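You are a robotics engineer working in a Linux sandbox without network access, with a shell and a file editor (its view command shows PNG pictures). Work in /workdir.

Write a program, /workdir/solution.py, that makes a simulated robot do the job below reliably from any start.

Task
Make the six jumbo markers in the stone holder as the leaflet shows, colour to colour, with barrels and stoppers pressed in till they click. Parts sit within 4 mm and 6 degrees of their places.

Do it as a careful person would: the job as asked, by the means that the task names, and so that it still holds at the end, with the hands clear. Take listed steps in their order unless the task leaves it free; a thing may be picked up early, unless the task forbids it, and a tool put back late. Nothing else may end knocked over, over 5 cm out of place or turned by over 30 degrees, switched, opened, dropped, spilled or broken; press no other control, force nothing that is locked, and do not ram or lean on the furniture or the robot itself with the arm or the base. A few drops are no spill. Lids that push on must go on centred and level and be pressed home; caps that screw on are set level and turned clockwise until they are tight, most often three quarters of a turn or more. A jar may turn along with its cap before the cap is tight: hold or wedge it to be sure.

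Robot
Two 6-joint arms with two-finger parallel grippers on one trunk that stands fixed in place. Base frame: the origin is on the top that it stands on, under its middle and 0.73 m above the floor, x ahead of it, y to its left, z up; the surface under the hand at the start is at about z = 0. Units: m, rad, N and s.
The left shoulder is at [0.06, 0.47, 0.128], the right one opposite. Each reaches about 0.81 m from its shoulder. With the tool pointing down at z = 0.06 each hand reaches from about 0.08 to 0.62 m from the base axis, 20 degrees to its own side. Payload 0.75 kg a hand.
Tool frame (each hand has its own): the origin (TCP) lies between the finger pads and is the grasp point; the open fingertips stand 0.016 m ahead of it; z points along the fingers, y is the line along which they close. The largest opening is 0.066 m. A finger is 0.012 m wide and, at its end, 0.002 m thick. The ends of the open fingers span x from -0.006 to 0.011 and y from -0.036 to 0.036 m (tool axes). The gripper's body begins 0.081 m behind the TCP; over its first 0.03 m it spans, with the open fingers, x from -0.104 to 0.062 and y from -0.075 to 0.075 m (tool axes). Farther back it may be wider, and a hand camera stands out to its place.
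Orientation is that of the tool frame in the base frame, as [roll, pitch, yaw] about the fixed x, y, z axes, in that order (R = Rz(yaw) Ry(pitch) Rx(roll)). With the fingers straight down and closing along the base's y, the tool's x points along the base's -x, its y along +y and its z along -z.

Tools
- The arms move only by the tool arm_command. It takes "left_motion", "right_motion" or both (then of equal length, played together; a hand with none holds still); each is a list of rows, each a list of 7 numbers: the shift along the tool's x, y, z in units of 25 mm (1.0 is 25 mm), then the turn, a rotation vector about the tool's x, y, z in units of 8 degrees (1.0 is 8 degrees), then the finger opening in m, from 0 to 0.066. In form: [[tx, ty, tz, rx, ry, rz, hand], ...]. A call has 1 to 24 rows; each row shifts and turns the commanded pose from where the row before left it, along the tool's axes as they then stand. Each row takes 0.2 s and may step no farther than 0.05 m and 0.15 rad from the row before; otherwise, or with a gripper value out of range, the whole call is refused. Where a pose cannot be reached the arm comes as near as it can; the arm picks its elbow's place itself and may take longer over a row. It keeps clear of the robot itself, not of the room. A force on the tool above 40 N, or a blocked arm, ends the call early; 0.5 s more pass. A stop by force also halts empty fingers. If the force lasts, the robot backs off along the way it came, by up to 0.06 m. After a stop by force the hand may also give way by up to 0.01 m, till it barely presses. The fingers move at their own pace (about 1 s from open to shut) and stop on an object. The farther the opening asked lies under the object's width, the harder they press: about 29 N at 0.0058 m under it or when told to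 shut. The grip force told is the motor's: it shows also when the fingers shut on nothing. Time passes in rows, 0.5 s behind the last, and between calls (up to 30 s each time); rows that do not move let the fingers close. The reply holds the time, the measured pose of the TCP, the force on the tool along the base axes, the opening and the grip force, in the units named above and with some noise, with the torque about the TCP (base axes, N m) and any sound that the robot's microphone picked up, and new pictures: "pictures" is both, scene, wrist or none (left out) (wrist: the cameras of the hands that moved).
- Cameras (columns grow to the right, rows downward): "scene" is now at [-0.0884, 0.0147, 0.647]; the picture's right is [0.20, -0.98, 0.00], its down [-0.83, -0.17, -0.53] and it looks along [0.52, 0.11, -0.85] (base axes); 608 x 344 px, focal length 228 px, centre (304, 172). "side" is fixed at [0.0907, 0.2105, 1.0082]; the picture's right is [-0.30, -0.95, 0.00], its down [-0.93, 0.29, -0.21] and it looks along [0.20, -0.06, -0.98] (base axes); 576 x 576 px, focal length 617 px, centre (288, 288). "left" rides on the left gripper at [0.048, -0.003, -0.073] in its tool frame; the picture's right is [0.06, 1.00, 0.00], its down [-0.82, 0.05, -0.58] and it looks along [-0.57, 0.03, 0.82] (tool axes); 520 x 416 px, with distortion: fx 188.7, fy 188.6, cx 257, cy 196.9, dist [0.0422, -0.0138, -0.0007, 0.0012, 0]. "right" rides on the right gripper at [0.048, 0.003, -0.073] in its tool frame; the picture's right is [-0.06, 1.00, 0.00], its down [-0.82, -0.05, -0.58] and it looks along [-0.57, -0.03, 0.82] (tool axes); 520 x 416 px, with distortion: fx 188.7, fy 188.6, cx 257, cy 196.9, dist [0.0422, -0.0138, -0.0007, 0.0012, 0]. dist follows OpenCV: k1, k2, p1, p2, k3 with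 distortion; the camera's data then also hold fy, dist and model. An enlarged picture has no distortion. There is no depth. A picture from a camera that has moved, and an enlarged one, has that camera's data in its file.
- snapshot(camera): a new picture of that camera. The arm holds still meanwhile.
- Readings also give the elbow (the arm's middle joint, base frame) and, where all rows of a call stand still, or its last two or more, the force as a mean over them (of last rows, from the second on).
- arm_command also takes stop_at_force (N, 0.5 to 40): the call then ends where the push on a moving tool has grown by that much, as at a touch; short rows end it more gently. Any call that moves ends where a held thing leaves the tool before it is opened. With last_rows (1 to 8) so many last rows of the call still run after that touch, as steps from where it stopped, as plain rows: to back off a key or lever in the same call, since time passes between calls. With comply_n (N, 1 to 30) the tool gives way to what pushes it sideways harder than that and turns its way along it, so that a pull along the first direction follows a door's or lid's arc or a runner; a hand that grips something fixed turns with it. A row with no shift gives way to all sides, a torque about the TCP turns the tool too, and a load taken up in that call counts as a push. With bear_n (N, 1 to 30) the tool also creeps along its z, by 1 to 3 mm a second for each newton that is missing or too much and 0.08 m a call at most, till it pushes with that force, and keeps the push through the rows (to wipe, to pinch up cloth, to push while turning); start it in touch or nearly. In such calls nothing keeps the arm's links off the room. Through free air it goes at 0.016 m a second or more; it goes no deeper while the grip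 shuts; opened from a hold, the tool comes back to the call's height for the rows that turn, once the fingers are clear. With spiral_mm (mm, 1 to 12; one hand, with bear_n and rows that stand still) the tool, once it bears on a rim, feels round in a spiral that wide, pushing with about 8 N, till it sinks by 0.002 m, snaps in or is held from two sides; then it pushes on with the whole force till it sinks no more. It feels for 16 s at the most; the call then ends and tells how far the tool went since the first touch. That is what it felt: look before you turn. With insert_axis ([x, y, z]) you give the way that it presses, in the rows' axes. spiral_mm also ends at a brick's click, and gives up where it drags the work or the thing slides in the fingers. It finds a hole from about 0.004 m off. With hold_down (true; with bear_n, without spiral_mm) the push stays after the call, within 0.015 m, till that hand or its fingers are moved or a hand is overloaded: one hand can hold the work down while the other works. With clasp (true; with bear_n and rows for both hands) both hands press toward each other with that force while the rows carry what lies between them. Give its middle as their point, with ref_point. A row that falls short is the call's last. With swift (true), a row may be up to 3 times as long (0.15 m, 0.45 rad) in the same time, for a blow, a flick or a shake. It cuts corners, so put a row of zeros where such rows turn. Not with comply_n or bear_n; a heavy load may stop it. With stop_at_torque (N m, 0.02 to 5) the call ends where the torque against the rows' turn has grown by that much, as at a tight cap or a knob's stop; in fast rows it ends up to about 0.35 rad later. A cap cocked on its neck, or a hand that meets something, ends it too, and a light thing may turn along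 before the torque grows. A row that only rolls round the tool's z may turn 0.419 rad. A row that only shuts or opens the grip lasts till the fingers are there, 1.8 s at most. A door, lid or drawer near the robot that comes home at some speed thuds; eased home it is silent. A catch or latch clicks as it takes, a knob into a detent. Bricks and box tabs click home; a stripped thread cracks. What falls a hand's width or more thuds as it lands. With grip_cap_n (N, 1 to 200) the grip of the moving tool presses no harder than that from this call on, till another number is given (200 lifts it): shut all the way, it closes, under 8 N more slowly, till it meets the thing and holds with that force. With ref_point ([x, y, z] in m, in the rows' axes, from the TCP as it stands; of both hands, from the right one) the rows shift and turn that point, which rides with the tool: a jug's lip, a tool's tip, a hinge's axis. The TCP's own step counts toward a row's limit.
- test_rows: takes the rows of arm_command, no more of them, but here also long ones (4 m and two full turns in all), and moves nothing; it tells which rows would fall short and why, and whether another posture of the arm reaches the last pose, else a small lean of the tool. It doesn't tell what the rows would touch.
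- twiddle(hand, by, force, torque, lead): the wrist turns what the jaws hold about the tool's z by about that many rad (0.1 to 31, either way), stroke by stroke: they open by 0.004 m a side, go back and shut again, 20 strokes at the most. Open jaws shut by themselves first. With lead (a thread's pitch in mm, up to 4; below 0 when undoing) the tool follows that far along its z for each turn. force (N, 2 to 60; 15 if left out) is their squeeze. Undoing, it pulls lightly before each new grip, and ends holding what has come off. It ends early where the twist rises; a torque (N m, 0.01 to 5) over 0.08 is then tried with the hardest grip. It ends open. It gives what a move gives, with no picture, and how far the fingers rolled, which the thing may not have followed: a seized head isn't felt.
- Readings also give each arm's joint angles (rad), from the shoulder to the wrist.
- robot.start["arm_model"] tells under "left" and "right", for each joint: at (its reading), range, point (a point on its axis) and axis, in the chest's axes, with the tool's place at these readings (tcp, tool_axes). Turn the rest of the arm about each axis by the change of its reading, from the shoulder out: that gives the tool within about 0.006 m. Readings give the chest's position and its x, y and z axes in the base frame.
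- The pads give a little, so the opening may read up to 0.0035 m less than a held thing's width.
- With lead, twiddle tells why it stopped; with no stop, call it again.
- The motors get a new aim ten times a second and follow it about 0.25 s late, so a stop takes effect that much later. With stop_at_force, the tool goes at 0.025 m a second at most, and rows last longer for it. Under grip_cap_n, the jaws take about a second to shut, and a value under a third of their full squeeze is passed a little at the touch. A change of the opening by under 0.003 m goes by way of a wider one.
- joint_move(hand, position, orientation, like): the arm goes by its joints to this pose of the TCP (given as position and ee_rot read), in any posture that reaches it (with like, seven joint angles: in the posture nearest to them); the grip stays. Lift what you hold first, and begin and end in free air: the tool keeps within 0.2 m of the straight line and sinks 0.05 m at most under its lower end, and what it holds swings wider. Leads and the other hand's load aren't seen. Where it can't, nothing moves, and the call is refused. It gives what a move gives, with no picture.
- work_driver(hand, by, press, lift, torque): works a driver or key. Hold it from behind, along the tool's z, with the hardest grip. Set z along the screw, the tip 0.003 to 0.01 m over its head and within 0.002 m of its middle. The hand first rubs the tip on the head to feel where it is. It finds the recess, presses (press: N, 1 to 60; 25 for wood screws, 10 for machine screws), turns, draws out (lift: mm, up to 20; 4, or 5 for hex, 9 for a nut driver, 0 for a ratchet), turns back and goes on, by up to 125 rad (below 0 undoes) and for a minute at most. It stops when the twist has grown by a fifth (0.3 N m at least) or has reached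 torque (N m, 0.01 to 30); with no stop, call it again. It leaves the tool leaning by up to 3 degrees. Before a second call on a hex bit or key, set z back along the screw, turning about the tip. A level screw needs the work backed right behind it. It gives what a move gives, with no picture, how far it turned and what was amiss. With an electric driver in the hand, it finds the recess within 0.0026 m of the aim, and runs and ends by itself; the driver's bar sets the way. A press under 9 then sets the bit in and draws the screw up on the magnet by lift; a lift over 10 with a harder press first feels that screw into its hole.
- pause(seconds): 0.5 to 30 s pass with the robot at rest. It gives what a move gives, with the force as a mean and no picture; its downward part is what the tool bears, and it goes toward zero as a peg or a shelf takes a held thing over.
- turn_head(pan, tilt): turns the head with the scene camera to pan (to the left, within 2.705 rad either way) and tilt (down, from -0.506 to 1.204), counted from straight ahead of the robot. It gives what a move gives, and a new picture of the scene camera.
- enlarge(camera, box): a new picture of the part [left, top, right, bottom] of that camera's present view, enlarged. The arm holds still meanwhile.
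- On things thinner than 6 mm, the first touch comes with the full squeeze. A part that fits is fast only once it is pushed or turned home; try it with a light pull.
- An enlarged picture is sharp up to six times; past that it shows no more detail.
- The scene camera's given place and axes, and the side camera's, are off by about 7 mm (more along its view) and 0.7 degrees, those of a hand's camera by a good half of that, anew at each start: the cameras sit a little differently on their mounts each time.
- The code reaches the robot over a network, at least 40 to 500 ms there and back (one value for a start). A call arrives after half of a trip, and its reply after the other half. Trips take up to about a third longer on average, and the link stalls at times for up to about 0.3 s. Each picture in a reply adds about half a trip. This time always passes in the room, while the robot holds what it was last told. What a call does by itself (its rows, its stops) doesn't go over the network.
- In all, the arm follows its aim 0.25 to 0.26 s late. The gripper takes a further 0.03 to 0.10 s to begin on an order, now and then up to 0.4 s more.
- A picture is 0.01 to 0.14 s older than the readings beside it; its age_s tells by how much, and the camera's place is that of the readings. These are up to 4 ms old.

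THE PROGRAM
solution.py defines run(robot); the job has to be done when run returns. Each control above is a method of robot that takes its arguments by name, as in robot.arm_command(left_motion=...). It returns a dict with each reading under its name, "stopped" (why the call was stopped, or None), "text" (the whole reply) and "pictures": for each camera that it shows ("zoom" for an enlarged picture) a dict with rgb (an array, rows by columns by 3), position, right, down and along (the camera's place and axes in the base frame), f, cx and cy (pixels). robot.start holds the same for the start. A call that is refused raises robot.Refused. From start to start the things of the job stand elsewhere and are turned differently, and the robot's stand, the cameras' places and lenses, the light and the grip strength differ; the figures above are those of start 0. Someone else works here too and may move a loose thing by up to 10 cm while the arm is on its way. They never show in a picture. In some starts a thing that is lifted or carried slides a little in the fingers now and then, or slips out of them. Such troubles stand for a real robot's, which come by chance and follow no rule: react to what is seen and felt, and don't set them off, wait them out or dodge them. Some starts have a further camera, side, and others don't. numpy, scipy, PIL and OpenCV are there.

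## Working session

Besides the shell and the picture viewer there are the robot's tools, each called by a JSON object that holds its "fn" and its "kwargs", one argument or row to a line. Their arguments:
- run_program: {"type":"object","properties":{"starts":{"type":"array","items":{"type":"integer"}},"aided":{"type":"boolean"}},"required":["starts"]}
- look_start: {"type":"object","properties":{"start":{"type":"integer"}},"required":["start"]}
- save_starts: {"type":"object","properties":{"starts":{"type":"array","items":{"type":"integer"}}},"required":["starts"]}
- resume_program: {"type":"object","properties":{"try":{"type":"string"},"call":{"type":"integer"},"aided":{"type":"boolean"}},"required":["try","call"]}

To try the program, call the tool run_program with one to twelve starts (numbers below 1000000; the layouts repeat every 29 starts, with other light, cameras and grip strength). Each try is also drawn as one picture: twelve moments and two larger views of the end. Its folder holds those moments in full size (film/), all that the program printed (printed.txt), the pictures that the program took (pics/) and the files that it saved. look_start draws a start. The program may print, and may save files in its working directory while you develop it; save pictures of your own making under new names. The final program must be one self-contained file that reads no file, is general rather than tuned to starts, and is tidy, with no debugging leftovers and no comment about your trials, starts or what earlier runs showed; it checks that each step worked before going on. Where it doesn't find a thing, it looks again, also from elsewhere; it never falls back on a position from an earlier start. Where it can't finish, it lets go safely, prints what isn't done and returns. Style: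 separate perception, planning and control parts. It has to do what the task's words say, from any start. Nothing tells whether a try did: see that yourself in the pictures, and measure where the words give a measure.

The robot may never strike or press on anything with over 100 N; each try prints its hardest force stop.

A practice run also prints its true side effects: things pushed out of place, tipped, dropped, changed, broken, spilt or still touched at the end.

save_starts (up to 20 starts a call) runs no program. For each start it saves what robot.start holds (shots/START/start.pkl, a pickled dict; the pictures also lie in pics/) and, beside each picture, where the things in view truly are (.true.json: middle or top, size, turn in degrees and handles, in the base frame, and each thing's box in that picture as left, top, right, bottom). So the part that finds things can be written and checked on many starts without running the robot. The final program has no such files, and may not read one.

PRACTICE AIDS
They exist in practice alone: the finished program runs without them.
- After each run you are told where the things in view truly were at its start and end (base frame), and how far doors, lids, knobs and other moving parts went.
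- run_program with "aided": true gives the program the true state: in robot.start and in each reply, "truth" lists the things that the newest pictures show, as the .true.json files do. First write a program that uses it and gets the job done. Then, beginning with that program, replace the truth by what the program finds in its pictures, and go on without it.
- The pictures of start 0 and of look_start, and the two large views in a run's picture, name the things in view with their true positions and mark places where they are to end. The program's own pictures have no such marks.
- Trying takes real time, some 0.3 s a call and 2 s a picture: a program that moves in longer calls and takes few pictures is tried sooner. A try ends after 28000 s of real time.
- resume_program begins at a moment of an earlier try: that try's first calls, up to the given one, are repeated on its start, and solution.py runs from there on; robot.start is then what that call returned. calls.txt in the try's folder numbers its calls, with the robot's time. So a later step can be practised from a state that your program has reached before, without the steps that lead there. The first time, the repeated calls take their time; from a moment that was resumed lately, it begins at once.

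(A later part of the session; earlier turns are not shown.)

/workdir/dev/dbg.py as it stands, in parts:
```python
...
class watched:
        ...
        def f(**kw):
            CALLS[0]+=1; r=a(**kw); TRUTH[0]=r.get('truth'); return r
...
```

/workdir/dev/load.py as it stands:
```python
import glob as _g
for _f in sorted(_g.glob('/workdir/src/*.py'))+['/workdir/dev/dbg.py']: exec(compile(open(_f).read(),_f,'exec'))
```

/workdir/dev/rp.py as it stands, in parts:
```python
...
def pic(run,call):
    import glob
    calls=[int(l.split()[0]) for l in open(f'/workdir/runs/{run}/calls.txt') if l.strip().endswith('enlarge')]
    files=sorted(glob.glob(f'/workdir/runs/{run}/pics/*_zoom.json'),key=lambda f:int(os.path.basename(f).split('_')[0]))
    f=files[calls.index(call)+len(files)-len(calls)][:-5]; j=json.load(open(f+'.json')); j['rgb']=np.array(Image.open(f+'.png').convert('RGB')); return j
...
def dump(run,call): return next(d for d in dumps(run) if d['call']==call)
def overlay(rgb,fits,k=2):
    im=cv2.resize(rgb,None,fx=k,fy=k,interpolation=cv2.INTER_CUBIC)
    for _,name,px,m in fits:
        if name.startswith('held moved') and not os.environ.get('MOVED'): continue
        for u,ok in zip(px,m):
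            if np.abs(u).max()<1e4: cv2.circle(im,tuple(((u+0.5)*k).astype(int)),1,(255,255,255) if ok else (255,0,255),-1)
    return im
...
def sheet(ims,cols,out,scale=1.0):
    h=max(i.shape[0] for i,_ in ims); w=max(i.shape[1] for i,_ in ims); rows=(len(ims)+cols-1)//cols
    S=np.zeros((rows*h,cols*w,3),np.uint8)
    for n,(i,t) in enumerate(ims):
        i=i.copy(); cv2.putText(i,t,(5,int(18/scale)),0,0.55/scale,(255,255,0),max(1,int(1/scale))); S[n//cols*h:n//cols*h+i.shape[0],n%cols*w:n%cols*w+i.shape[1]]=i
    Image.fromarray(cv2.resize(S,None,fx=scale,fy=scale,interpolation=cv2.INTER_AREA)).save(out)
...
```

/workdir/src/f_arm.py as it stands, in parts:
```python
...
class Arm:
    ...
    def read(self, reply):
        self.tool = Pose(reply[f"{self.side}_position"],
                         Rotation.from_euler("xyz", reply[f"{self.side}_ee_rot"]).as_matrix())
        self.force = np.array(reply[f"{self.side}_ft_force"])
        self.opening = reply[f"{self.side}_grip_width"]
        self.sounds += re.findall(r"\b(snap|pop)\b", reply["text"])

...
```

```bash
cd /workdir; export OMP_NUM_THREADS=1 OPENBLAS_NUM_THREADS=1; cat dev/rp.py; cat > dev/zh2.py <<'E'
exec(open('/workdir/dev/rp.py').read())
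ims=[]
for a in sys.argv[1:]:
    run,call=a.split(':'); call=int(call); d=dump(run,call); rgb=pic(run,call)['rgb']
    k=4; im=overlay(np.clip(255*(rgb/255.)**0.7,0,255).astype(np.uint8),[f for f in d['fits'] if f[0]==call and 'held kept' in str(f[1])],k)
    ims.append((im[225*k:416*k,195*k:325*k],a))
sheet(ims,4,'/tmp/see.png')
E
python3 dev/zh2.py 028_start2039:895 028_start2039:898 028_start2039:905 028_start2039:908 028_start2044:1060 028_start2044:1142 028_start2044:1147 028_start2044:887
```

```text
exec(open('/workdir/dev/load.py').read())
import json,sys,os
def pic(run,call):
    import glob
    calls=[int(l.split()[0]) for l in open(f'/workdir/runs/{run}/calls.txt') if l.strip().endswith('enlarge')]
    files=sorted(glob.glob(f'/workdir/runs/{run}/pics/*_zoom.json'),key=lambda f:int(os.path.basename(f).split('_')[0]))
    f=files[calls.index(call)+len(files)-len(calls)][:-5]; j=json.load(open(f+'.json')); j['rgb']=np.array(Image.open(f+'.png').convert('RGB')); return j
_D={}
def dumps(run):
    if run not in _D: _D[run]=pickle.load(open(f'/workdir/runs/{run}/dumps.pkl','rb'))
    return _D[run]
def dump(run,call): return next(d for d in dumps(run) if d['call']==call)
def overlay(rgb,fits,k=2):
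    im=cv2.resize(rgb,None,fx=k,fy=k,interpolation=cv2.INTER_CUBIC)
    for _,name,px,m in fits:
        if name.startswith('held moved') and not os.environ.get('MOVED'): continue
        for u,ok in zip(px,m):
            if np.abs(u).max()<1e4: cv2.circle(im,tuple(((u+0.5)*k).astype(int)),1,(255,255,255) if ok else (255,0,255),-1)
    return im
def relook(run,call):
    d=dump(run,call); w=load_world(d['world']); v=View(pic(run,call)); m=Pose(*d['mount']); mask_fingers(v,m,d['opening'])
    DUMPS.append(dict(fits=[])); return d,w,CloseLook(w,v,m,Pose(*d['grip']))
def resurvey(run,call):
    d=dump(run,call); t=[pic(run,call-3+i) for i in range(4)]
    v=View(dict(t[0],rgb=np.vstack([np.hstack([t[0]['rgb'],t[1]['rgb']]),np.hstack([t[2]['rgb'],t[3]['rgb']])])))
    return d,load_world(d['world']),v
def sheet(ims,cols,out,scale=1.0):
    h=max(i.shape[0] for i,_ in ims); w=max(i.shape[1] for i,_ in ims); rows=(len(ims)+cols-1)//cols
    S=np.zeros((rows*h,cols*w,3),np.uint8)
    for n,(i,t) in enumerate(ims):
        i=i.copy(); cv2.putText(i,t,(5,int(18/scale)),0,0.55/scale,(255,255,0),max(1,int(1/scale))); S[n//cols*h:n//cols*h+i.shape[0],n%cols*w:n%cols*w+i.shape[1]]=i
    Image.fromarray(cv2.resize(S,None,fx=scale,fy=scale,interpolation=cv2.INTER_AREA)).save(out)
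def world_overlay(v,w,k=1.0):
    cam=v.stated; o=world_outline(v,cam,w,w.blocks()+w.located()); return draw(v,[Fit(cam,o,np.ones(len(o),bool))],k)
```

View /tmp/see.png

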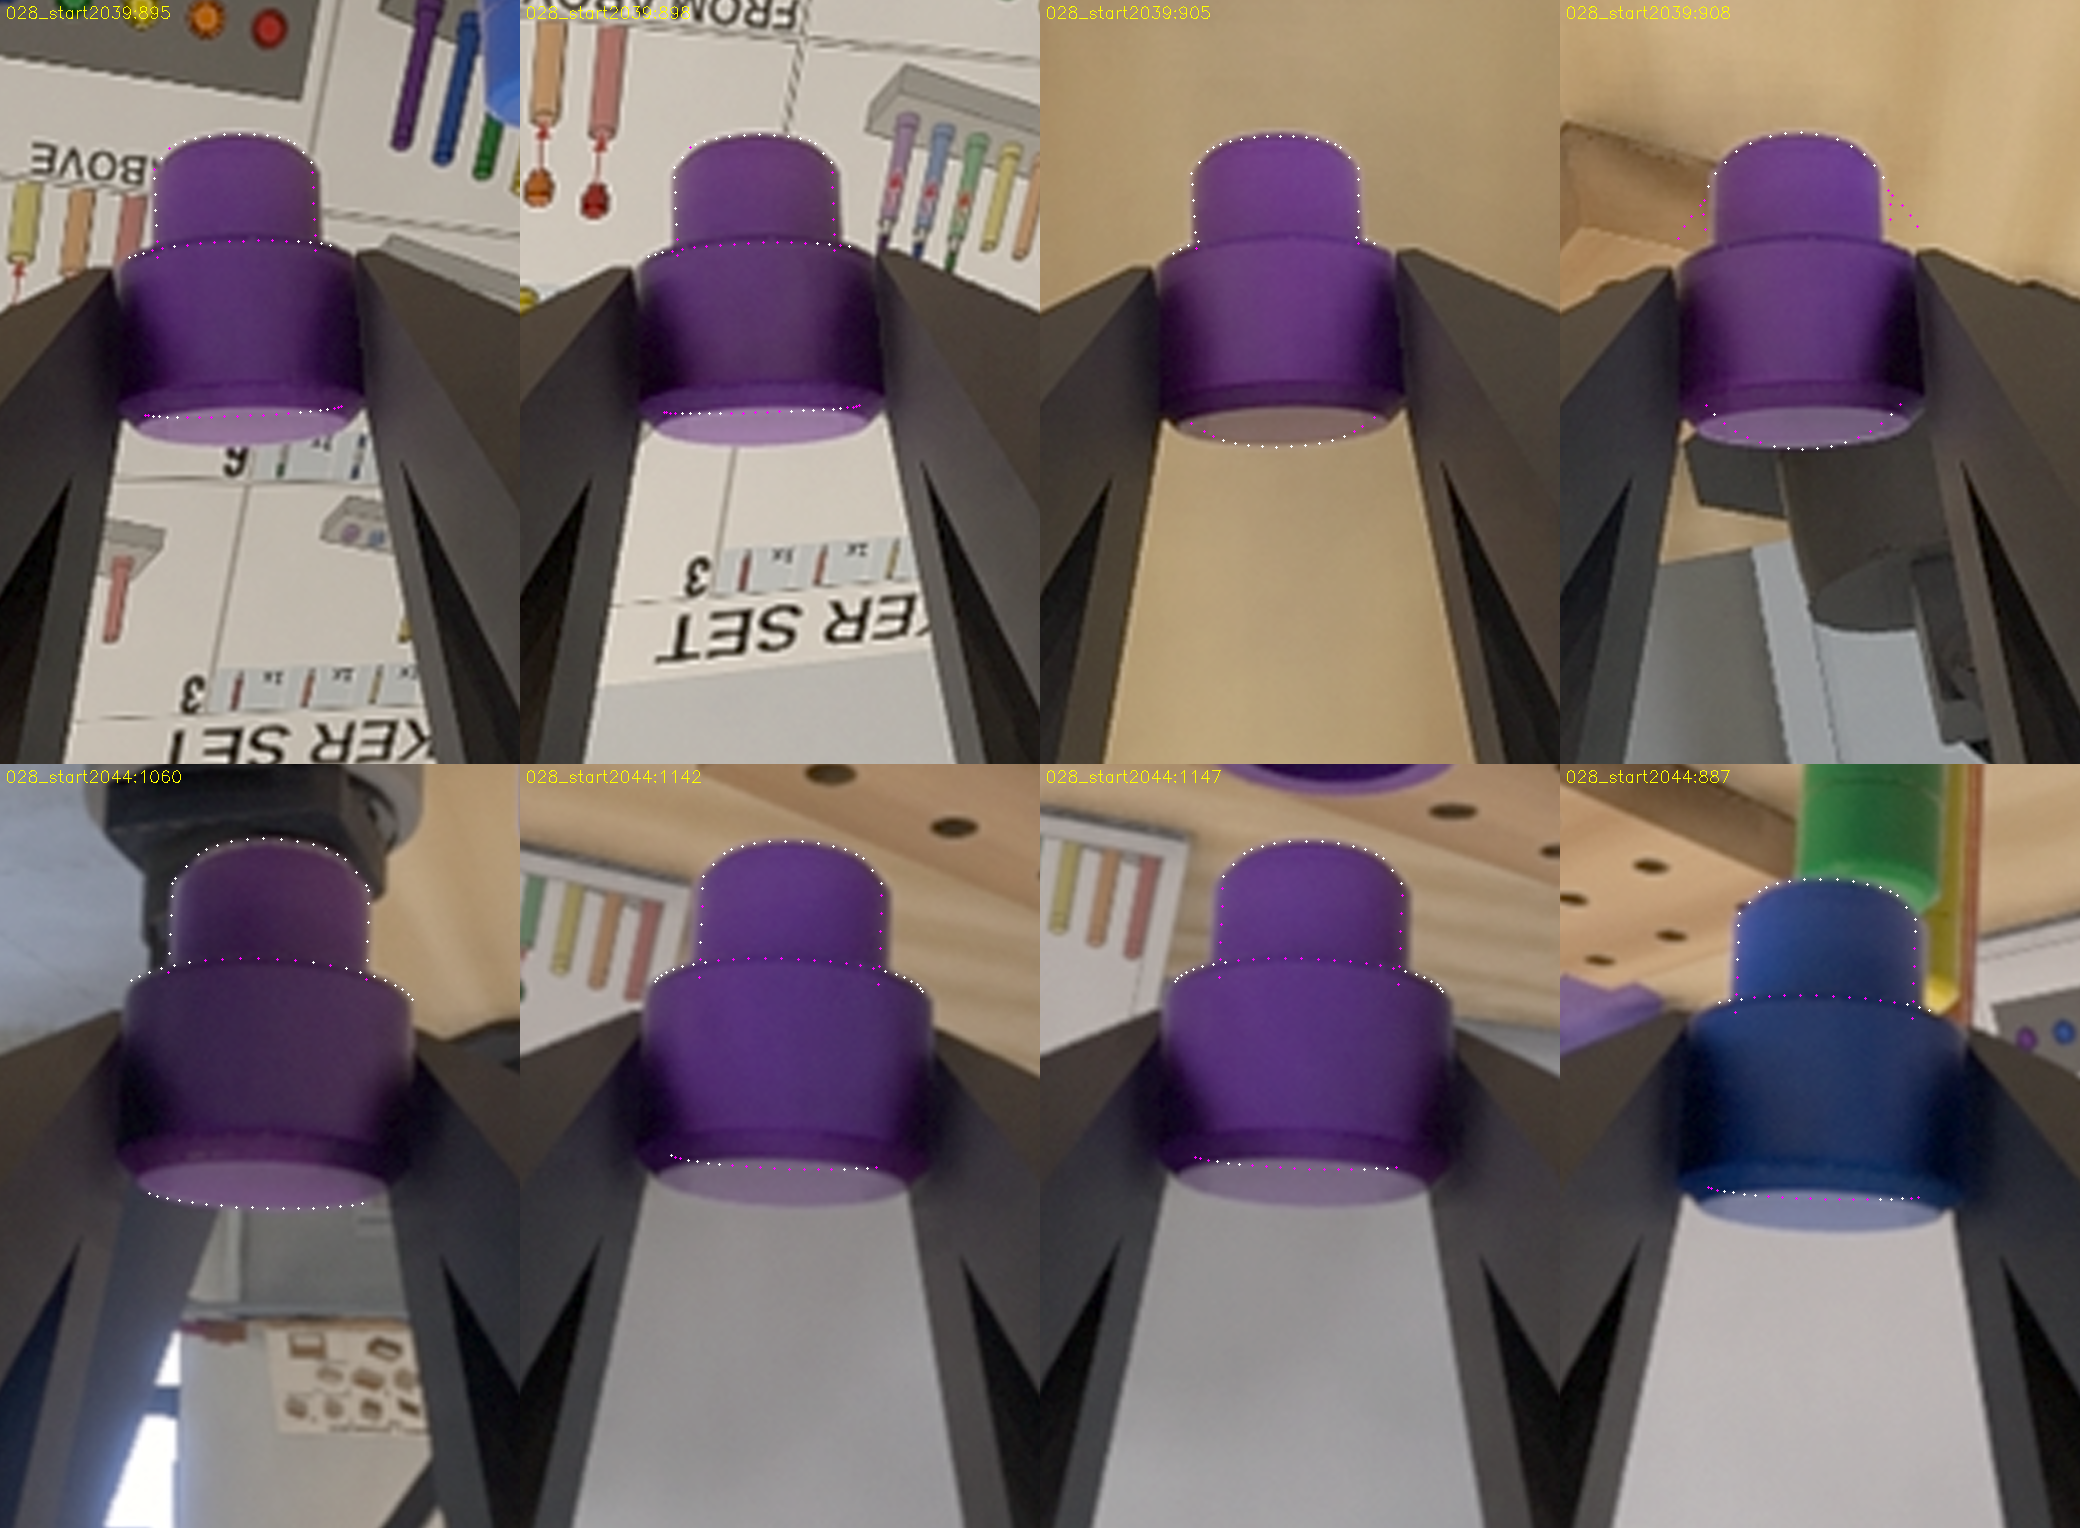

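```bash
cd /workdir; cat src/c_vision.py
```

```text
# ======================================================================================
# Perception: fitting outlines to pictures
# ======================================================================================

# Colours as shares of red, green and blue. Shade and sheen move a paint along the line to the table's wood.
WOOD = np.array([0.43, 0.34, 0.23], np.float32)
PAINTS = np.array([(0.76, 0.14, 0.10), (0.66, 0.29, 0.05), (0.53, 0.44, 0.03),
                   (0.19, 0.59, 0.22), (0.14, 0.26, 0.60), (0.37, 0.16, 0.47)], np.float32)
HUES = unit(PAINTS - WOOD)
NARROW = np.array([2.0, 2.0, 2.0, 0.7, 1.5, 1.0], np.float32)     # how much a step aside of that line counts
FAINTEST = np.array([0.13, 0.13, 0.11, 0.10, 0.22, 0.11], np.float32)  # the least tint of a painted pixel
EDGE_NOISE = 0.5  # pixels
EDGE_VOTES = 80   # neighbouring edge points err alike, so an outline counts as so many of them at most


def soft(x, width):
    return np.clip(x / width + 0.5, 0.0, 1.0)


def shares(rgb):
    return (rgb + 0.01 * WOOD) / (rgb.sum(-1, keepdims=True) + 0.01)


def tint(rgb, paint):
    """How far a colour lies from the wood's toward a paint's."""
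    away = shares(rgb) - WOOD
    along = (away * HUES[paint]).sum(-1)
    return np.maximum(along - NARROW[paint] * np.sqrt(np.maximum((away ** 2).sum(-1) - along ** 2, 0.0)), -0.03)


def white_balanced(rgb):
    """The picture with the table's wood brought to its usual colour."""
    colours = shares(rgb[::6, ::6].reshape(-1, 3))
    wooden = colours[(norm(colours - WOOD, axis=1) < 0.085) & (rgb[::6, ::6].max(-1).ravel() > 0.25)]
    return rgb * np.clip(WOOD / np.median(np.vstack([wooden, WOOD]), axis=0), 0.88, 1.12)


class View:
    """An undistorted picture, its camera as stated, and where it shows each paint and where it is dark."""

    def __init__(self, picture):
        self.rgb = white_balanced(picture["rgb"].astype(np.float32) / 255)
        self.height, self.width = self.rgb.shape[:2]
        self.f = picture["f"]
        self.centre = np.array([picture["cx"], picture["cy"]]) - 0.5
        axes = np.column_stack([picture["right"], picture["down"], picture["along"]])
        self.stated = Pose(picture["position"], Rotation.from_matrix(axes).as_matrix())
        self.smooth = cv2.GaussianBlur(self.rgb, (0, 0), 0.7)
        _, self.saturation, self.value = cv2.split(cv2.cvtColor(self.smooth, cv2.COLOR_RGB2HSV))
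        layers = [soft(tint(self.smooth, paint) - FAINTEST[paint], 0.06) * soft(self.value - 0.055, 0.03)
                  for paint in range(6)]
        layers.append(soft(0.55 - self.value / np.median(self.value), 0.2))
        self.paints = np.array([cv2.blur(layer.astype(np.float32), (3, 3)) for layer in layers])
        self.masked = np.zeros(self.rgb.shape[:2], np.uint8)  # pixels that the fingers cover

    def pixels(self, camera, points):
        local = (points - camera.p) @ camera.R
        return local[..., :2] / np.maximum(local[..., 2:], 1e-3) * self.f + self.centre

    def inside(self, pixels, margin=3):
        return ((pixels > margin) & (pixels < np.array([self.width, self.height]) - 1 - margin)).all(-1)

    def lookup(self, image, pixels, layer=None):
        column = np.clip(np.rint(pixels[..., 0]), 0, self.width - 1).astype(int)
        row = np.clip(np.rint(pixels[..., 1]), 0, self.height - 1).astype(int)
        return image[row, column] if layer is None else image[layer, row, column]

    def shows(self, camera, points):
        pixels = self.pixels(camera, points)
        ahead = (points - camera.p) @ camera.axis > 0.02
        return ahead & self.inside(pixels) & (self.lookup(self.masked, pixels) == 0)


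class Outline:
    """Points on expected edges, with their tangents, outward directions and kinds."""

    def __init__(self, strokes=()):
        strokes = [s for s in strokes if len(s[0])]
        self.points, self.tangents, self.outward = (
            np.vstack([s[i] for s in strokes]) if strokes else np.zeros((0, 3)) for i in range(3))
        self.kinds = np.repeat([s[3] for s in strokes], [len(s[0]) for s in strokes]).astype(int)

    def __len__(self):
        return len(self.points)

    def __getitem__(self, which):
        chosen = Outline()
        for name, values in vars(self).items():
            setattr(chosen, name, values[which])
        return chosen

    def moved(self, pose):
        moved = self[:]
        moved.points, moved.tangents, moved.outward = pose(self.points), self.tangents @ pose.R.T, self.outward @ pose.R.T
        return moved


def arc(centre, e1, e2, radius, start, end, count):
    angles = (start + (np.arange(count) + 0.5) / max(count, 1) * (end - start))[:, None]
    radial = np.cos(angles) * e1 + np.sin(angles) * e2
    return centre + radius * radial, np.cos(angles) * e2 - np.sin(angles) * e1, radial


def segment(a, b, outward, count):
    steps = ((np.arange(count) + 0.5) / max(count, 1))[:, None]
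    return a + steps * (b - a), np.tile(unit(b - a), (count, 1)), np.tile(outward, (count, 1))


def part_strokes(part, pose, eye, f):
    """The silhouette of a part seen from eye, and the rim of its bore."""
    axis, toward = pose.axis, eye - pose.p
    eye_height = toward @ axis
    eye_radius = max(norm(toward - eye_height * axis), 1e-6)
    e1 = unit(toward - eye_height * axis)
    e2 = np.cross(axis, e1)
    density = min(f / norm(toward) / 3.0, 900.0)
    strokes = []
    pieces = part.shape.pieces
    if part.shape is STOPPER and axis[2] > 0.9 and eye_height > 0 and norm(toward) < 0.35:
        # From close by, a standing stopper's plug is lost in its shade, and from steeply above, its side in sheen.
        pieces = [Piece(pieces[0].corners[:2 if eye_radius < 0.55 * eye_height else None])]
    for piece in pieces:
        kind = part.colour if piece.look == OWN else piece.look
        corners = piece.corners
        limits = [np.pi if eye_height > corners[0][1] else 0.0]  # each face shows up to this angle
        for (r0, z0), (r1, z1) in zip(corners, corners[1:]):
            slope = (r1 - r0) / (z0 - z1)
            limit = np.arccos(np.clip((r0 - slope * (eye_height - z0)) / eye_radius, -1, 1))
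            limits.append(limit)
            if 0.2 < limit < np.pi - 0.2:
                seen = (z0 - z1) * eye_radius / norm(toward - axis * (z0 + z1) / 2)
                for side in (1, -1):
                    radial = np.cos(limit) * e1 + side * np.sin(limit) * e2
                    strokes.append((*segment(pose.p + r0 * radial + z0 * axis, pose.p + r1 * radial + z1 * axis,
                                             radial, int(min(seen * density, 45))), kind))
        limits.append(np.pi if eye_height < corners[-1][1] else 0.0)
        for i, (radius, height) in enumerate(corners):
            if (i == 0 and not piece.ends[0]) or (i == len(corners) - 1 and not piece.ends[1]):
                continue
            count = int(round(abs(limits[i] - limits[i + 1]) * max(radius * density, 3.0)))
            for side in (1, -1):
                strokes.append((*arc(pose.p + height * axis, e1, side * e2, radius,
                                     limits[i], limits[i + 1], count), kind))
    if part.shape.bore and eye_height > 0.25 * eye_radius:
        count = max(12, int(2 * np.pi * part.shape.bore * density))
        strokes.append((*arc(pose.p, e1, e2, part.shape.bore, 0, 2 * np.pi, count), DARK))
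    if part.shape is STOPPER and axis[2] < -0.9 and eye_height < -eye_radius:
        # On its head, the end of its plug is lighter than what lies round it.
        points, tangents, radial = arc(pose(part.shape.tip), e1, e2, pieces[-1].corners[-1][0], 0, 2 * np.pi, 16)
        strokes.append((points, tangents, -radial, DARK))
    return strokes


def block_strokes(block, free_holes, eye):
    """The far edges of the grey holder, or a wooden rack's empty holes and the top edges of its shaded sides."""
    pose, wooden = block.pose, block.hole_radius > 0
    strokes = [(*arc(block.hole(i), pose.R[:, 0], pose.R[:, 1], block.hole_radius, 0, 2 * np.pi, 16), DARK)
               for i in free_holes if wooden]
    corners = pose(np.array([(-1, -1, 2), (1, -1, 2), (1, 1, 2), (-1, 1, 2)]) * block.size / 2)
    for a, b in zip(corners, np.roll(corners, -1, 0)):
        outward = unit(np.cross(b - a, UP))
        if wooden and (eye - a) @ outward > 0.35 * (eye - a)[2]:
            strokes.append((*segment(a, b, -outward, int(norm(b - a) / 0.006)), DARK))
        elif not wooden and (eye - a) @ outward < 0:
            strokes.append((*segment(a, b, outward, int(norm(b - a) / 0.005)), PALE))
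    return strokes


def finger_strokes(opening):
    """The edges of both fingertips in the grip's frame."""
    strokes = []
    for side in (-1, 1):
        near, far, back, outer, outer_back = (
            np.array([x, side * (opening / 2 + y), TIP + z]) for x, y, z in (
                (0.0048, 0.0, 0.0), (-0.0048, 0.0, 0.0), (-0.0130, 0.0022, -0.02),
                (0.0048, 0.0015, 0.0), (0.0085, 0.0108, -0.02)))
        inward = np.array([0.0, -side, 0.0])
        strokes += [(*segment(near, far, inward, 12), DARK), (*segment(far, back, inward, 20), DARK),
                    (*segment(outer, outer_back, UP - inward, 24), DARK)]
    return strokes


def mask_fingers(view, mount, opening):
    """Mark the pixels that the fingers cover; mount is the camera's pose in the grip's frame."""
    for side in (-1, 1):
        corners = np.array([(x, side * (opening / 2 + y), TIP + z) for x, y, z in (
            (0.006, -0.001, 0.001), (-0.006, -0.001, 0.001), (0.006, 0.003, 0.001), (-0.03, 0.003, -0.06),
            (0.017, 0.032, -0.055), (0.017, 0.09, -0.055), (-0.03, 0.09, -0.06))])
        cv2.fillConvexPoly(view.masked, cv2.convexHull(view.pixels(mount, corners).astype(np.int32)), 1)


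def hidden(points, eye, solids, blocks=(), swell=0.0):
    """Which points lie behind or within the blocks or the (shape, pose) solids, swollen by so much."""
    covered = np.zeros(len(points), bool)
    for shape, pose in solids:
        start = (eye - pose.p) @ pose.R
        rays = (points - eye) @ pose.R
        for piece in shape.pieces:
            radius = max(r for r, _ in piece.corners) - 0.0004 + swell
            top, bottom = piece.corners[0][1] - 0.0015 + swell, piece.corners[-1][1] + 0.001 - swell
            a = np.maximum((rays[:, :2] ** 2).sum(1), 1e-12)
            b = rays[:, :2] @ start[:2]
            root = np.sqrt(np.maximum(b * b - a * (start[:2] @ start[:2] - radius ** 2), 0.0))
            levels = (np.array([[top], [bottom]]) - start[2]) / (rays[:, 2] + 1e-12)
            enter = np.maximum((-b - root) / a, levels.min(0))
            leave = np.minimum((-b + root) / a, levels.max(0))
            covered |= (enter < leave) & (enter < 1.0) & (leave > 0.0)
    for block in blocks:
        half = np.array(block.size) / 2
        start = (eye - block.pose.p) @ block.pose.R - UP * half[2]
        rays = (points - eye) @ block.pose.R + 1e-12
        faces = np.array([(half - 0.0005 - start) / rays, (0.0005 - half - start) / rays])
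        enter, leave = faces.min(0).max(1), faces.max(0).min(1)
        covered |= (enter < leave) & (enter < 1.0) & (leave > 0.0)
    return covered


def sample(image, pixels):
    pixels = pixels.astype(np.float32)
    return cv2.remap(image, pixels[..., 0], pixels[..., 1], cv2.INTER_LINEAR, borderMode=cv2.BORDER_REPLICATE)


def find_edges(view, camera, outline, reach):
    """Search across each outline point for its edge: the pixel found, the normal and whether it was found."""
    expected = view.pixels(camera, outline.points)
    along = view.pixels(camera, outline.points + 1e-4 * outline.tangents) - expected
    normals = np.c_[-along[:, 1], along[:, 0]] / (norm(along, axis=1, keepdims=True) + 1e-12)
    outward = view.pixels(camera, outline.points + 1e-4 * outline.outward) - expected
    normals *= np.where((normals * outward).sum(1, keepdims=True) < 0, -1.0, 1.0)
    offsets = np.arange(-reach - 5, reach + 5.01, 0.5)
    rungs = expected[:, None] + offsets[None, :, None] * normals[:, None]
    colours, smooth = sample(view.rgb, rungs), sample(view.smooth, rungs)
    _, saturation, value = cv2.split(cv2.cvtColor(smooth, cv2.COLOR_RGB2HSV))
    kinds = outline.kinds[:, None]
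    painted = tint(smooth, np.minimum(kinds, 5)) * soft(value - 0.045, 0.03)
    likeness = np.select([kinds == DARK, kinds == PALE], [-np.log(value + 0.05) / 0.35, -saturation / 0.35], painted / 0.08)

    middle = np.arange(10, len(offsets) - 10)
    before, after = colours[:, middle - 2], colours[:, middle + 2]
    contrast = norm(after - before, axis=2) / (norm(after + before, axis=2) / 2 + 0.08)
    fitting = np.maximum(likeness[:, middle - 5], likeness[:, middle - 10]) - likeness[:, middle + 5]
    score = np.minimum(fitting, 1) * (fitting > 0.4) * contrast * np.exp(-0.5 * (offsets[middle] / reach) ** 2)
    best = middle[score.argmax(1)]

    rows, window = np.arange(len(best))[:, None], best[:, None] + np.arange(-4, 5)
    profile = colours[rows, window]
    slopes = np.einsum("ijk,ik->ij", np.diff(profile, axis=1), profile[:, -1] - profile[:, 0])
    slopes = np.maximum(slopes - 0.15 * slopes.max(1, keepdims=True), 0)
    shift = offsets[best] + slopes @ (np.arange(-4, 4) + 0.5) * 0.5 / (slopes.sum(1) + 1e-9)
    found = expected + shift[:, None] * normals
    return found, normals, (score.max(1) > 0.04) & view.inside(found)


@dataclass
class Fit:
    """A camera pose that lays an outline on a picture's edges."""
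    camera: Pose
    outline: Outline
    matched: np.ndarray      # per outline point: its edge was found where the pose puts it

    def count(self):
        return int(self.matched.sum())

    def share(self):
        return self.count() / max(len(self.outline), 1)

    def merit(self):
        """The share, made less where it rests on few points."""
        return self.count() / (len(self.outline) + 6)

    def worth(self):
        """The points that match, less most of those that do not."""
        return self.count() - 0.7 * (len(self.outline) - self.count())


def rigid(points):
    return np.zeros((len(points), 3, 0))


def fit_camera(view, camera, outline_from, slack, reaches, pivot=None, prior=None, play=rigid):
    """Move the camera until outline_from(camera) lies on the picture's edges, sought within each reach in turn.

    slack is how far (m, then rad about the pivot) the result is expected to lie from the prior pose.
    play(points) gives further ways in which the points may have moved, each by as much as is to be expected.
    """
    prior = prior or camera
    pivot = camera.p if pivot is None else pivot
    played = np.zeros(play(np.zeros((1, 3))).shape[2])
    stiffness = np.r_[1.0 / np.repeat(slack, 6 // len(slack)) ** 2, np.ones(len(played))]
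    for reach in reaches:
        outline = outline_from(camera)
        if len(outline) < 8:
            return Fit(camera, outline, np.zeros(len(outline), bool))
        ways = play(outline.points)
        outline.points = outline.points + ways @ played
        found, normals, valid = find_edges(view, camera, outline, reach)
        for _ in range(4):
            misses = ((found - view.pixels(camera, outline.points)) * normals).sum(1)
            local = (outline.points - camera.p) @ camera.R
            gradient = np.c_[normals, -(normals * local[:, :2]).sum(1) / local[:, 2]] * view.f / local[:, 2:]
            gradient = gradient @ camera.R.T
            jacobian = np.c_[-gradient, np.cross(gradient, outline.points - pivot), np.einsum("ij,ijk->ik", gradient, ways)]
            weights = valid / (1 + (misses / (0.3 * reach)) ** 2) * min(1.0, EDGE_VOTES / len(outline)) / EDGE_NOISE ** 2
            back = prior @ camera.inverse()
            pull = np.r_[back(pivot) - pivot, rotvec_of(back.R), -played]
            normal = jacobian.T @ (jacobian * weights[:, None]) + np.diag(stiffness)
            step = np.linalg.solve(normal, jacobian.T @ (weights * misses) + stiffness * pull)
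            camera = camera.turned(turn(step[3:6]), pivot).shifted(step[:3])
            outline.points, played = outline.points + ways @ step[6:], played + step[6:]
    return Fit(camera, outline, valid & (np.abs(misses) < 1.0))


def best_shift(view, camera, outline, shifts, depth=0.003):
    """Of these shifts of an outline, the one that leaves most paint inside and least outside; and its score."""
    painted = outline.kinds < DARK
    outline = outline[painted if painted.any() else outline.kinds == DARK]
    outline = outline[::max(1, len(outline) // 100)]
    if not len(outline):
        return np.zeros(3), 0.0
    score = -0.2 * norm(shifts, axis=1)
    for sign in (1, -1):
        pixels = view.pixels(camera, (outline.points - sign * depth * outline.outward)[None] + shifts[:, None])
        score += sign * (view.lookup(view.paints, pixels, outline.kinds[None]) * view.inside(pixels)).mean(1)
    return shifts[score.argmax()], score.max()


def solids_of(parts):
    return [(part.shape, part.pose) for part in parts]


def against_own_paint(eye, outline, parts, swell=0.0):
    """Which points of an outline have one of these parts, in their own colour, right behind them."""
    beyond = eye + 3 * (outline.points + 0.001 * outline.outward - eye)
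    lost = np.zeros(len(outline), bool)
    for colour in set(outline.kinds):
        painted = outline.kinds == colour
        lost[painted] = hidden(beyond[painted], eye, solids_of(part for part in parts if part.colour == colour), swell=swell)
    return lost


def visible(view, camera, world, outline, but=None, also_hiding=()):
    """Which points of an outline the picture shows: not hidden, and not set against their own paint."""
    parts = [part for part in world.located() if part is not but]
    return (view.shows(camera, outline.points) & ~against_own_paint(camera.p, outline, parts)
            & ~hidden(outline.points, camera.p, solids_of(parts) + list(also_hiding), world.blocks()))


def world_outline(view, camera, world, things, also_hiding=()):
    """The visible outline of these parts and blocks."""
    strokes = []
    for thing in things:
        if isinstance(thing, Block):
            strokes += block_strokes(thing, world.free_holes(thing), camera.p)
        elif view.inside(view.pixels(camera, thing.pose.p), -250):
            strokes += part_strokes(thing, thing.pose, camera.p, view.f)
    outline = Outline(strokes)
    outline = outline[view.shows(camera, outline.points)]
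    return outline[visible(view, camera, world, outline, None, also_hiding)]


def part_outline(view, camera, part, pose):
    """A part's outline as far as it lies in the picture and the part itself does not hide it."""
    outline = Outline(part_strokes(part, pose, camera.p, view.f))
    lost = hidden(outline.points, camera.p, [(part.shape, pose)])
    if part.shape is STOPPER and (camera.p - pose.p) @ pose.axis < part.shape.tip[2]:
        lost |= against_own_paint(camera.p, outline, [Part(STOPPER, part.colour, local=pose)])
    return outline[view.inside(view.pixels(camera, outline.points)) & ~lost]


def fit_mount(view, stated, opening):
    """The camera's pose in the grip's frame, from the fingertips in its picture."""
    outline = Outline(finger_strokes(opening))
    shifts = lattice((0.016, 0.001), (0.012, 0.001), (0.018, 0.002))
    light = np.log(view.value + 0.03)
    few = outline[::3]
    outside, inside = (view.lookup(light, view.pixels(stated, (few.points + d * few.outward)[None] - shifts[:, None]))
                       for d in (0.001, -0.001))
    start = stated.shifted(shifts[np.argmax(np.clip(outside - inside, -1, 0.7).sum(1))])
    return fit_camera(view, start, lambda camera: outline[view.shows(camera, outline.points)],
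                      (0.02, 0.002), (6, 4, 3, 2))


def fit_part(view, camera, part, pose, slack, pivot, shown):
    """Fit one part's pose, starting from pose, to those of its outline's points that shown(outline) lets through."""
    def outline_from(moved):
        outline = part_outline(view, moved, part, pose)
        return outline[shown(outline.moved(camera @ moved.inverse()))]

    reaches = np.clip(np.rint(np.array([0.003, 0.002, 0.001, 0.0, 0.0]) * view.f / norm(pose.p - camera.p)), 2, 10)
    fit = fit_camera(view, camera, outline_from, slack, reaches, pivot)
    moved = camera @ fit.camera.inverse() @ pose
    return Pose(moved.p, attitude(moved.axis)), fit
```

```bash
cd /workdir; cat dev/dbg.py; cat dev/load.py; sed -n 1,110p src/b_model.py
```

```text
import pickle, traceback
from PIL import Image
np.set_printoptions(precision=2, suppress=True, linewidth=200)
LOG=[]; PICS={}; VERB=[1]
TRUTH=[None]; LINES=[]; DUMPS=[]; CALLS=[0]
class watched:
    def __init__(s,robot): s._r=robot
    def __getattr__(s,n):
        a=getattr(s._r,n)
        if n in('start','Refused') or not callable(a): return a
        def f(**kw):
            CALLS[0]+=1; r=a(**kw); TRUTH[0]=r.get('truth'); return r
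        return f
def trace(arm,rows,r):
    extra=[l for l in r['text'].split('\n') if not l.startswith(('time','left_','right_','chest','head','left joints','right joints'))]
    LINES.append(f"      [{arm.side[0]} #{CALLS[0]} t={r['time']:.1f} n={len(rows)} p={arm.tool.p*1000} e={(arm.tool.p-arm.aim.p)*1000} a={np.degrees(norm(rotvec_of(arm.tool.R@arm.aim.R.T))):.1f} f={arm.force} w={arm.opening*1000:.1f}] {r['stopped'] or ''} {' '.join(extra)}")
def note(*a): LINES.append(' '.join(str(x) for x in a))
def P_(p): return None if p is None else (p.p,p.R)
def dump_world(w):
    return dict(blocks={b.name:P_(b.pose) for b in (w.holder,*w.racks.values())},leaflet=w.leaflet,bare=w.bare_spots,
      parts={p.name:(p.block.name if p.block else None,p.hole,P_(p.local),p.fitted,p.not_at) for p in w.parts.values()})
def load_world(d):
    w=World(); B={b.name:b for b in (w.holder,*w.racks.values())}; Q=lambda x:None if x is None else Pose(*x)
    for n,b in B.items(): b.pose=Q(d['blocks'][n])
    w.leaflet,w.bare_spots=d['leaflet'],d['bare']; w.named=dict(B)
    for p in w.parts.values():
        w.named[p.name]=p
        if p.shape is CAP: continue
        b,p.hole,l,p.fitted,p.not_at=d['parts'][p.name]; p.block=B.get(b); p.local=Q(l)
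    return w
def dump_look(h,look,block,span,settled):
    LINES.append(f'  LOOK #{CALLS[0]} {h.side} span {span}')
    DUMPS.append(dict(kind='look',truth=TRUTH[0],call=CALLS[0],world=dump_world(h.world),grip=P_(look.grip),mount=P_(look.mount),opening=h.arm.opening,held=h.held.name if h.held else None,in_hand=P_(h.in_hand),block=block.name if block else None,span=span,settled=settled,fits=[],side=h.side,offset=h.arm.linkage.offset,git=P_(h.arm.linkage.grip_in_tool),shoulder=h.arm.linkage.shoulder))
def dump_survey(job,view):
    LINES.append(f'SURVEY #{CALLS[0]}')
    DUMPS.append(dict(kind='survey',call=CALLS[0],world=dump_world(job.world),held=[h.held.name for h in job.hands.values() if h.held],fits=[]))
def shown_fit(name,view,fit,*a):
    note('   ',name,fit.count(),round(fit.share(),2),*[np.round(x,2) for x in a])
    if DUMPS: DUMPS[-1]['fits'].append((CALLS[0],name,view.pixels(fit.camera,fit.outline.points).astype(np.float32),fit.matched))
def keep(name,pic,**kw):
    PICS[name]=dict(pic,**kw); Image.fromarray(pic['rgb']).save(name+'.png')
def saveall(): open('trace.txt','w').write('\n'.join(LINES)+'\n'); pickle.dump(DUMPS,open('dumps.pkl','wb'))
def draw(view,fits,k=2):
    im=cv2.resize(np.clip(view.rgb*255,0,255).astype(np.uint8),None,fx=k,fy=k,interpolation=cv2.INTER_CUBIC)
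    for f in fits:
        for u,m in zip(view.pixels(f.camera,f.outline.points),f.matched):
            if np.abs(u).max()<1e4: cv2.circle(im,tuple(((u+0.5)*k).astype(int)),1,(255,255,255) if m else (255,0,255),-1)
    return im
def toolR(head,tilt):
    c,s=np.cos(head),np.sin(head); z=np.array([c*np.sin(tilt),s*np.sin(tilt),-np.cos(tilt)]); y=np.array([-s,c,0]); return np.column_stack([np.cross(y,z),y,z])
def truth_world(truth):
    w=World(); T={t['name']:t for t in truth}; h=T['stone marker holder']
    w.holder.pose=on_table(*h['centre'][:2],np.radians(h['yaw']))
    for c in range(6): w.parts[CAP,c].stand_in(w.holder,c,FITTED_TOP[CAP])
    for shape,nm,slots in ((BARREL,'marker barrel',{4:3,0:4,2:5,1:0,5:1,3:2}),(CORE,'ink core',{2:6,4:7,0:8,5:9,3:10,1:11})):
        rack=w.racks[shape]; est=[]
        for c,i in slots.items():
            t=T.get(f'{COLOURS[c]} {nm}')
            if t: yaw=np.radians(t['yaw']); est.append(np.array(t['centre'][:2])-turn(UP*yaw)[:2,:2]@rack.holes[i])
            w.parts[shape,c].stand_in(rack,i,RACKED_TOP[shape])
        rack.pose=on_table(*np.mean(est,0),yaw)
    for c in range(6):
        t=T.get(f'{COLOURS[c]} end stopper')
        if t: w.parts[STOPPER,c].local=Pose([*t['centre'][:2],0.021])
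    return w
def saved_truth(s):
    import json,glob; T={}
    for f in glob.glob(f'/workdir/shots/{s}/pics/*.true.json'):
        j=json.load(open(f)); j=j['things'] if isinstance(j,dict) else j
        for t in j: T[t['name']]=t
    return list(T.values())
TROUBLES=[0]; MAXT=[16]
class DevLimit(BaseException): pass
def dev_limit():
    TROUBLES[0]+=1
    if TROUBLES[0]>=MAXT[0]: raise DevLimit
_run=run
def run(robot):
    TROUBLES[0]=0; CALLS[0]=0; LINES.clear(); DUMPS.clear()
    try: _run(robot)
    except DevLimit: print('dev limit')
import glob as _g
for _f in sorted(_g.glob('/workdir/src/*.py'))+['/workdir/dev/dbg.py']: exec(compile(open(_f).read(),_f,'exec'))
# ======================================================================================
# The things of the job
# ======================================================================================

COLOURS = ("red", "orange", "yellow", "green", "blue", "purple")
DARK, PALE = 6, 7  # kinds of outline beside the six paints: darker inside, greyer inside
OWN = -1           # stands for the paint of the part itself

MIDDLE = np.array([0.25, 0.0, 0.0])        # of the table between the arms
TIP = 0.016                                # how far the fingertips stand ahead of the grip's origin
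PINCH = np.array([0.0, 0.0, TIP - 0.004])  # where the pads meet a part's axis, in the grip's frame


class Trouble(Exception):
    """A step did not go as planned."""


@dataclass(frozen=True)
class Piece:
    """A convex solid of revolution: (radius, height) corners from the top down."""
    corners: tuple
    look: int = OWN
    ends: tuple = (True, True)  # whether its top and bottom rims show as outlines


@dataclass(frozen=True)
class Shape:
    """A part's form and how it is handled. Heights are counted from its top."""
    name: str
    length: float
    radius: float
    pieces: tuple
    bore: float = 0.0
    pinches: tuple = (0.0,)  # how far under its top the fingers may take it, the best first
    entry: float = 0.0       # how deep its tip is led into the part below
    clicks: bool = False

    @property
    def tip(self):
        return -self.length * UP


CAP = Shape("cap", 0.012, 0.0119, (Piece(((0.0119, 0.0), (0.0119, -0.012))),), bore=0.0069)
BARREL = Shape("barrel", 0.130, 0.0095, (
    Piece(((0.0095, 0.0), (0.0095, -0.100))),
    Piece(((0.0065, -0.100), (0.0065, -0.114), (0.004, -0.1215)), PALE, (False, False))),
    bore=0.0069, pinches=(0.016, 0.055, 0.08), entry=0.030, clicks=True)
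CORE = Shape("ink core", 0.085, 0.006, (
    Piece(((0.0047, 0.0), (0.0061, -0.0016), (0.0061, -0.022))),
    Piece(((0.0063, -0.022), (0.0063, -0.063)), PALE, (False, True)),
    Piece(((0.0061, -0.063), (0.0061, -0.0834), (0.0047, -0.085)))),
    pinches=(0.016, 0.034), entry=0.036)
STOPPER = Shape("stopper", 0.021, 0.0095, (
    Piece(((0.008, 0.0), (0.0095, -0.0015), (0.0095, -0.012))),
    Piece(((0.0064, -0.012), (0.0064, -0.0196), (0.0053, -0.021)), OWN, (False, True))),
    pinches=(0.004, 0.009), entry=0.009, clicks=True)

GOES_INTO = {BARREL: CAP, CORE: BARREL, STOPPER: BARREL}
FITTED_TOP = {CAP: 0.041, BARREL: 0.141, CORE: 0.130, STOPPER: 0.153}
RACKED_TOP = {BARREL: 0.136, CORE: 0.089}
FOOT = 0.015  # a part leans about a point so deep in its hole


@dataclass(eq=False)
class Block:
    """The holder or a rack: a box on the table with a grid of holes in its top."""
    name: str
    size: tuple
    holes: np.ndarray
    hole_radius: float
    rim: float   # the height at which its parts come out of their holes
    play: float  # how far they tend to lean
    pose: Pose = None

    def hole(self, index, height=None):
        return self.pose(np.r_[self.holes[index], self.size[2] if height is None else height])

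    def covers(self, points, margin=0.0):
        return (abs(self.pose.inverse()(points)[..., :2]) < np.array(self.size[:2]) / 2 + margin).all(-1)

    def leaning(self, points):
        """How points on its parts move when each of them leans, about x and then about y."""
        levers = points[:, None] - self.pose(np.c_[self.holes, np.full(len(self.holes), self.rim - FOOT)])
        levers *= ((norm(levers * LEVEL, axis=2) < 0.016) & (levers[..., 2] > FOOT + 0.0005))[..., None]
        return self.play * np.hstack([np.cross(axis, levers) for axis in np.eye(3)[:2]]).swapaxes(1, 2)


@dataclass(eq=False)
class Part:
    """A cap, barrel, core or stopper. Its pose is that of its top, with z up along it."""
    shape: Shape
    colour: int
    block: Block = None   # the block that it stands in; without one, local is in the world's frame
    hole: int = None
    local: Pose = None    # None while it is held, is inside its barrel or has not been found
    fitted: bool = False
    clicked: bool = False
    fallen: bool = False  # if so, it may have come to rest any way up
    last_seen: tuple = tuple(MIDDLE)
    not_at: tuple = ()    # spots where it was thought to be and could not be had
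    failed_takes: tuple = ()
    failed_puts: tuple = ()
    vain_searches: int = 0

    @property
    def name(self):
        return f"{COLOURS[self.colour]} {self.shape.name}"

    @property
    def pose(self):
```

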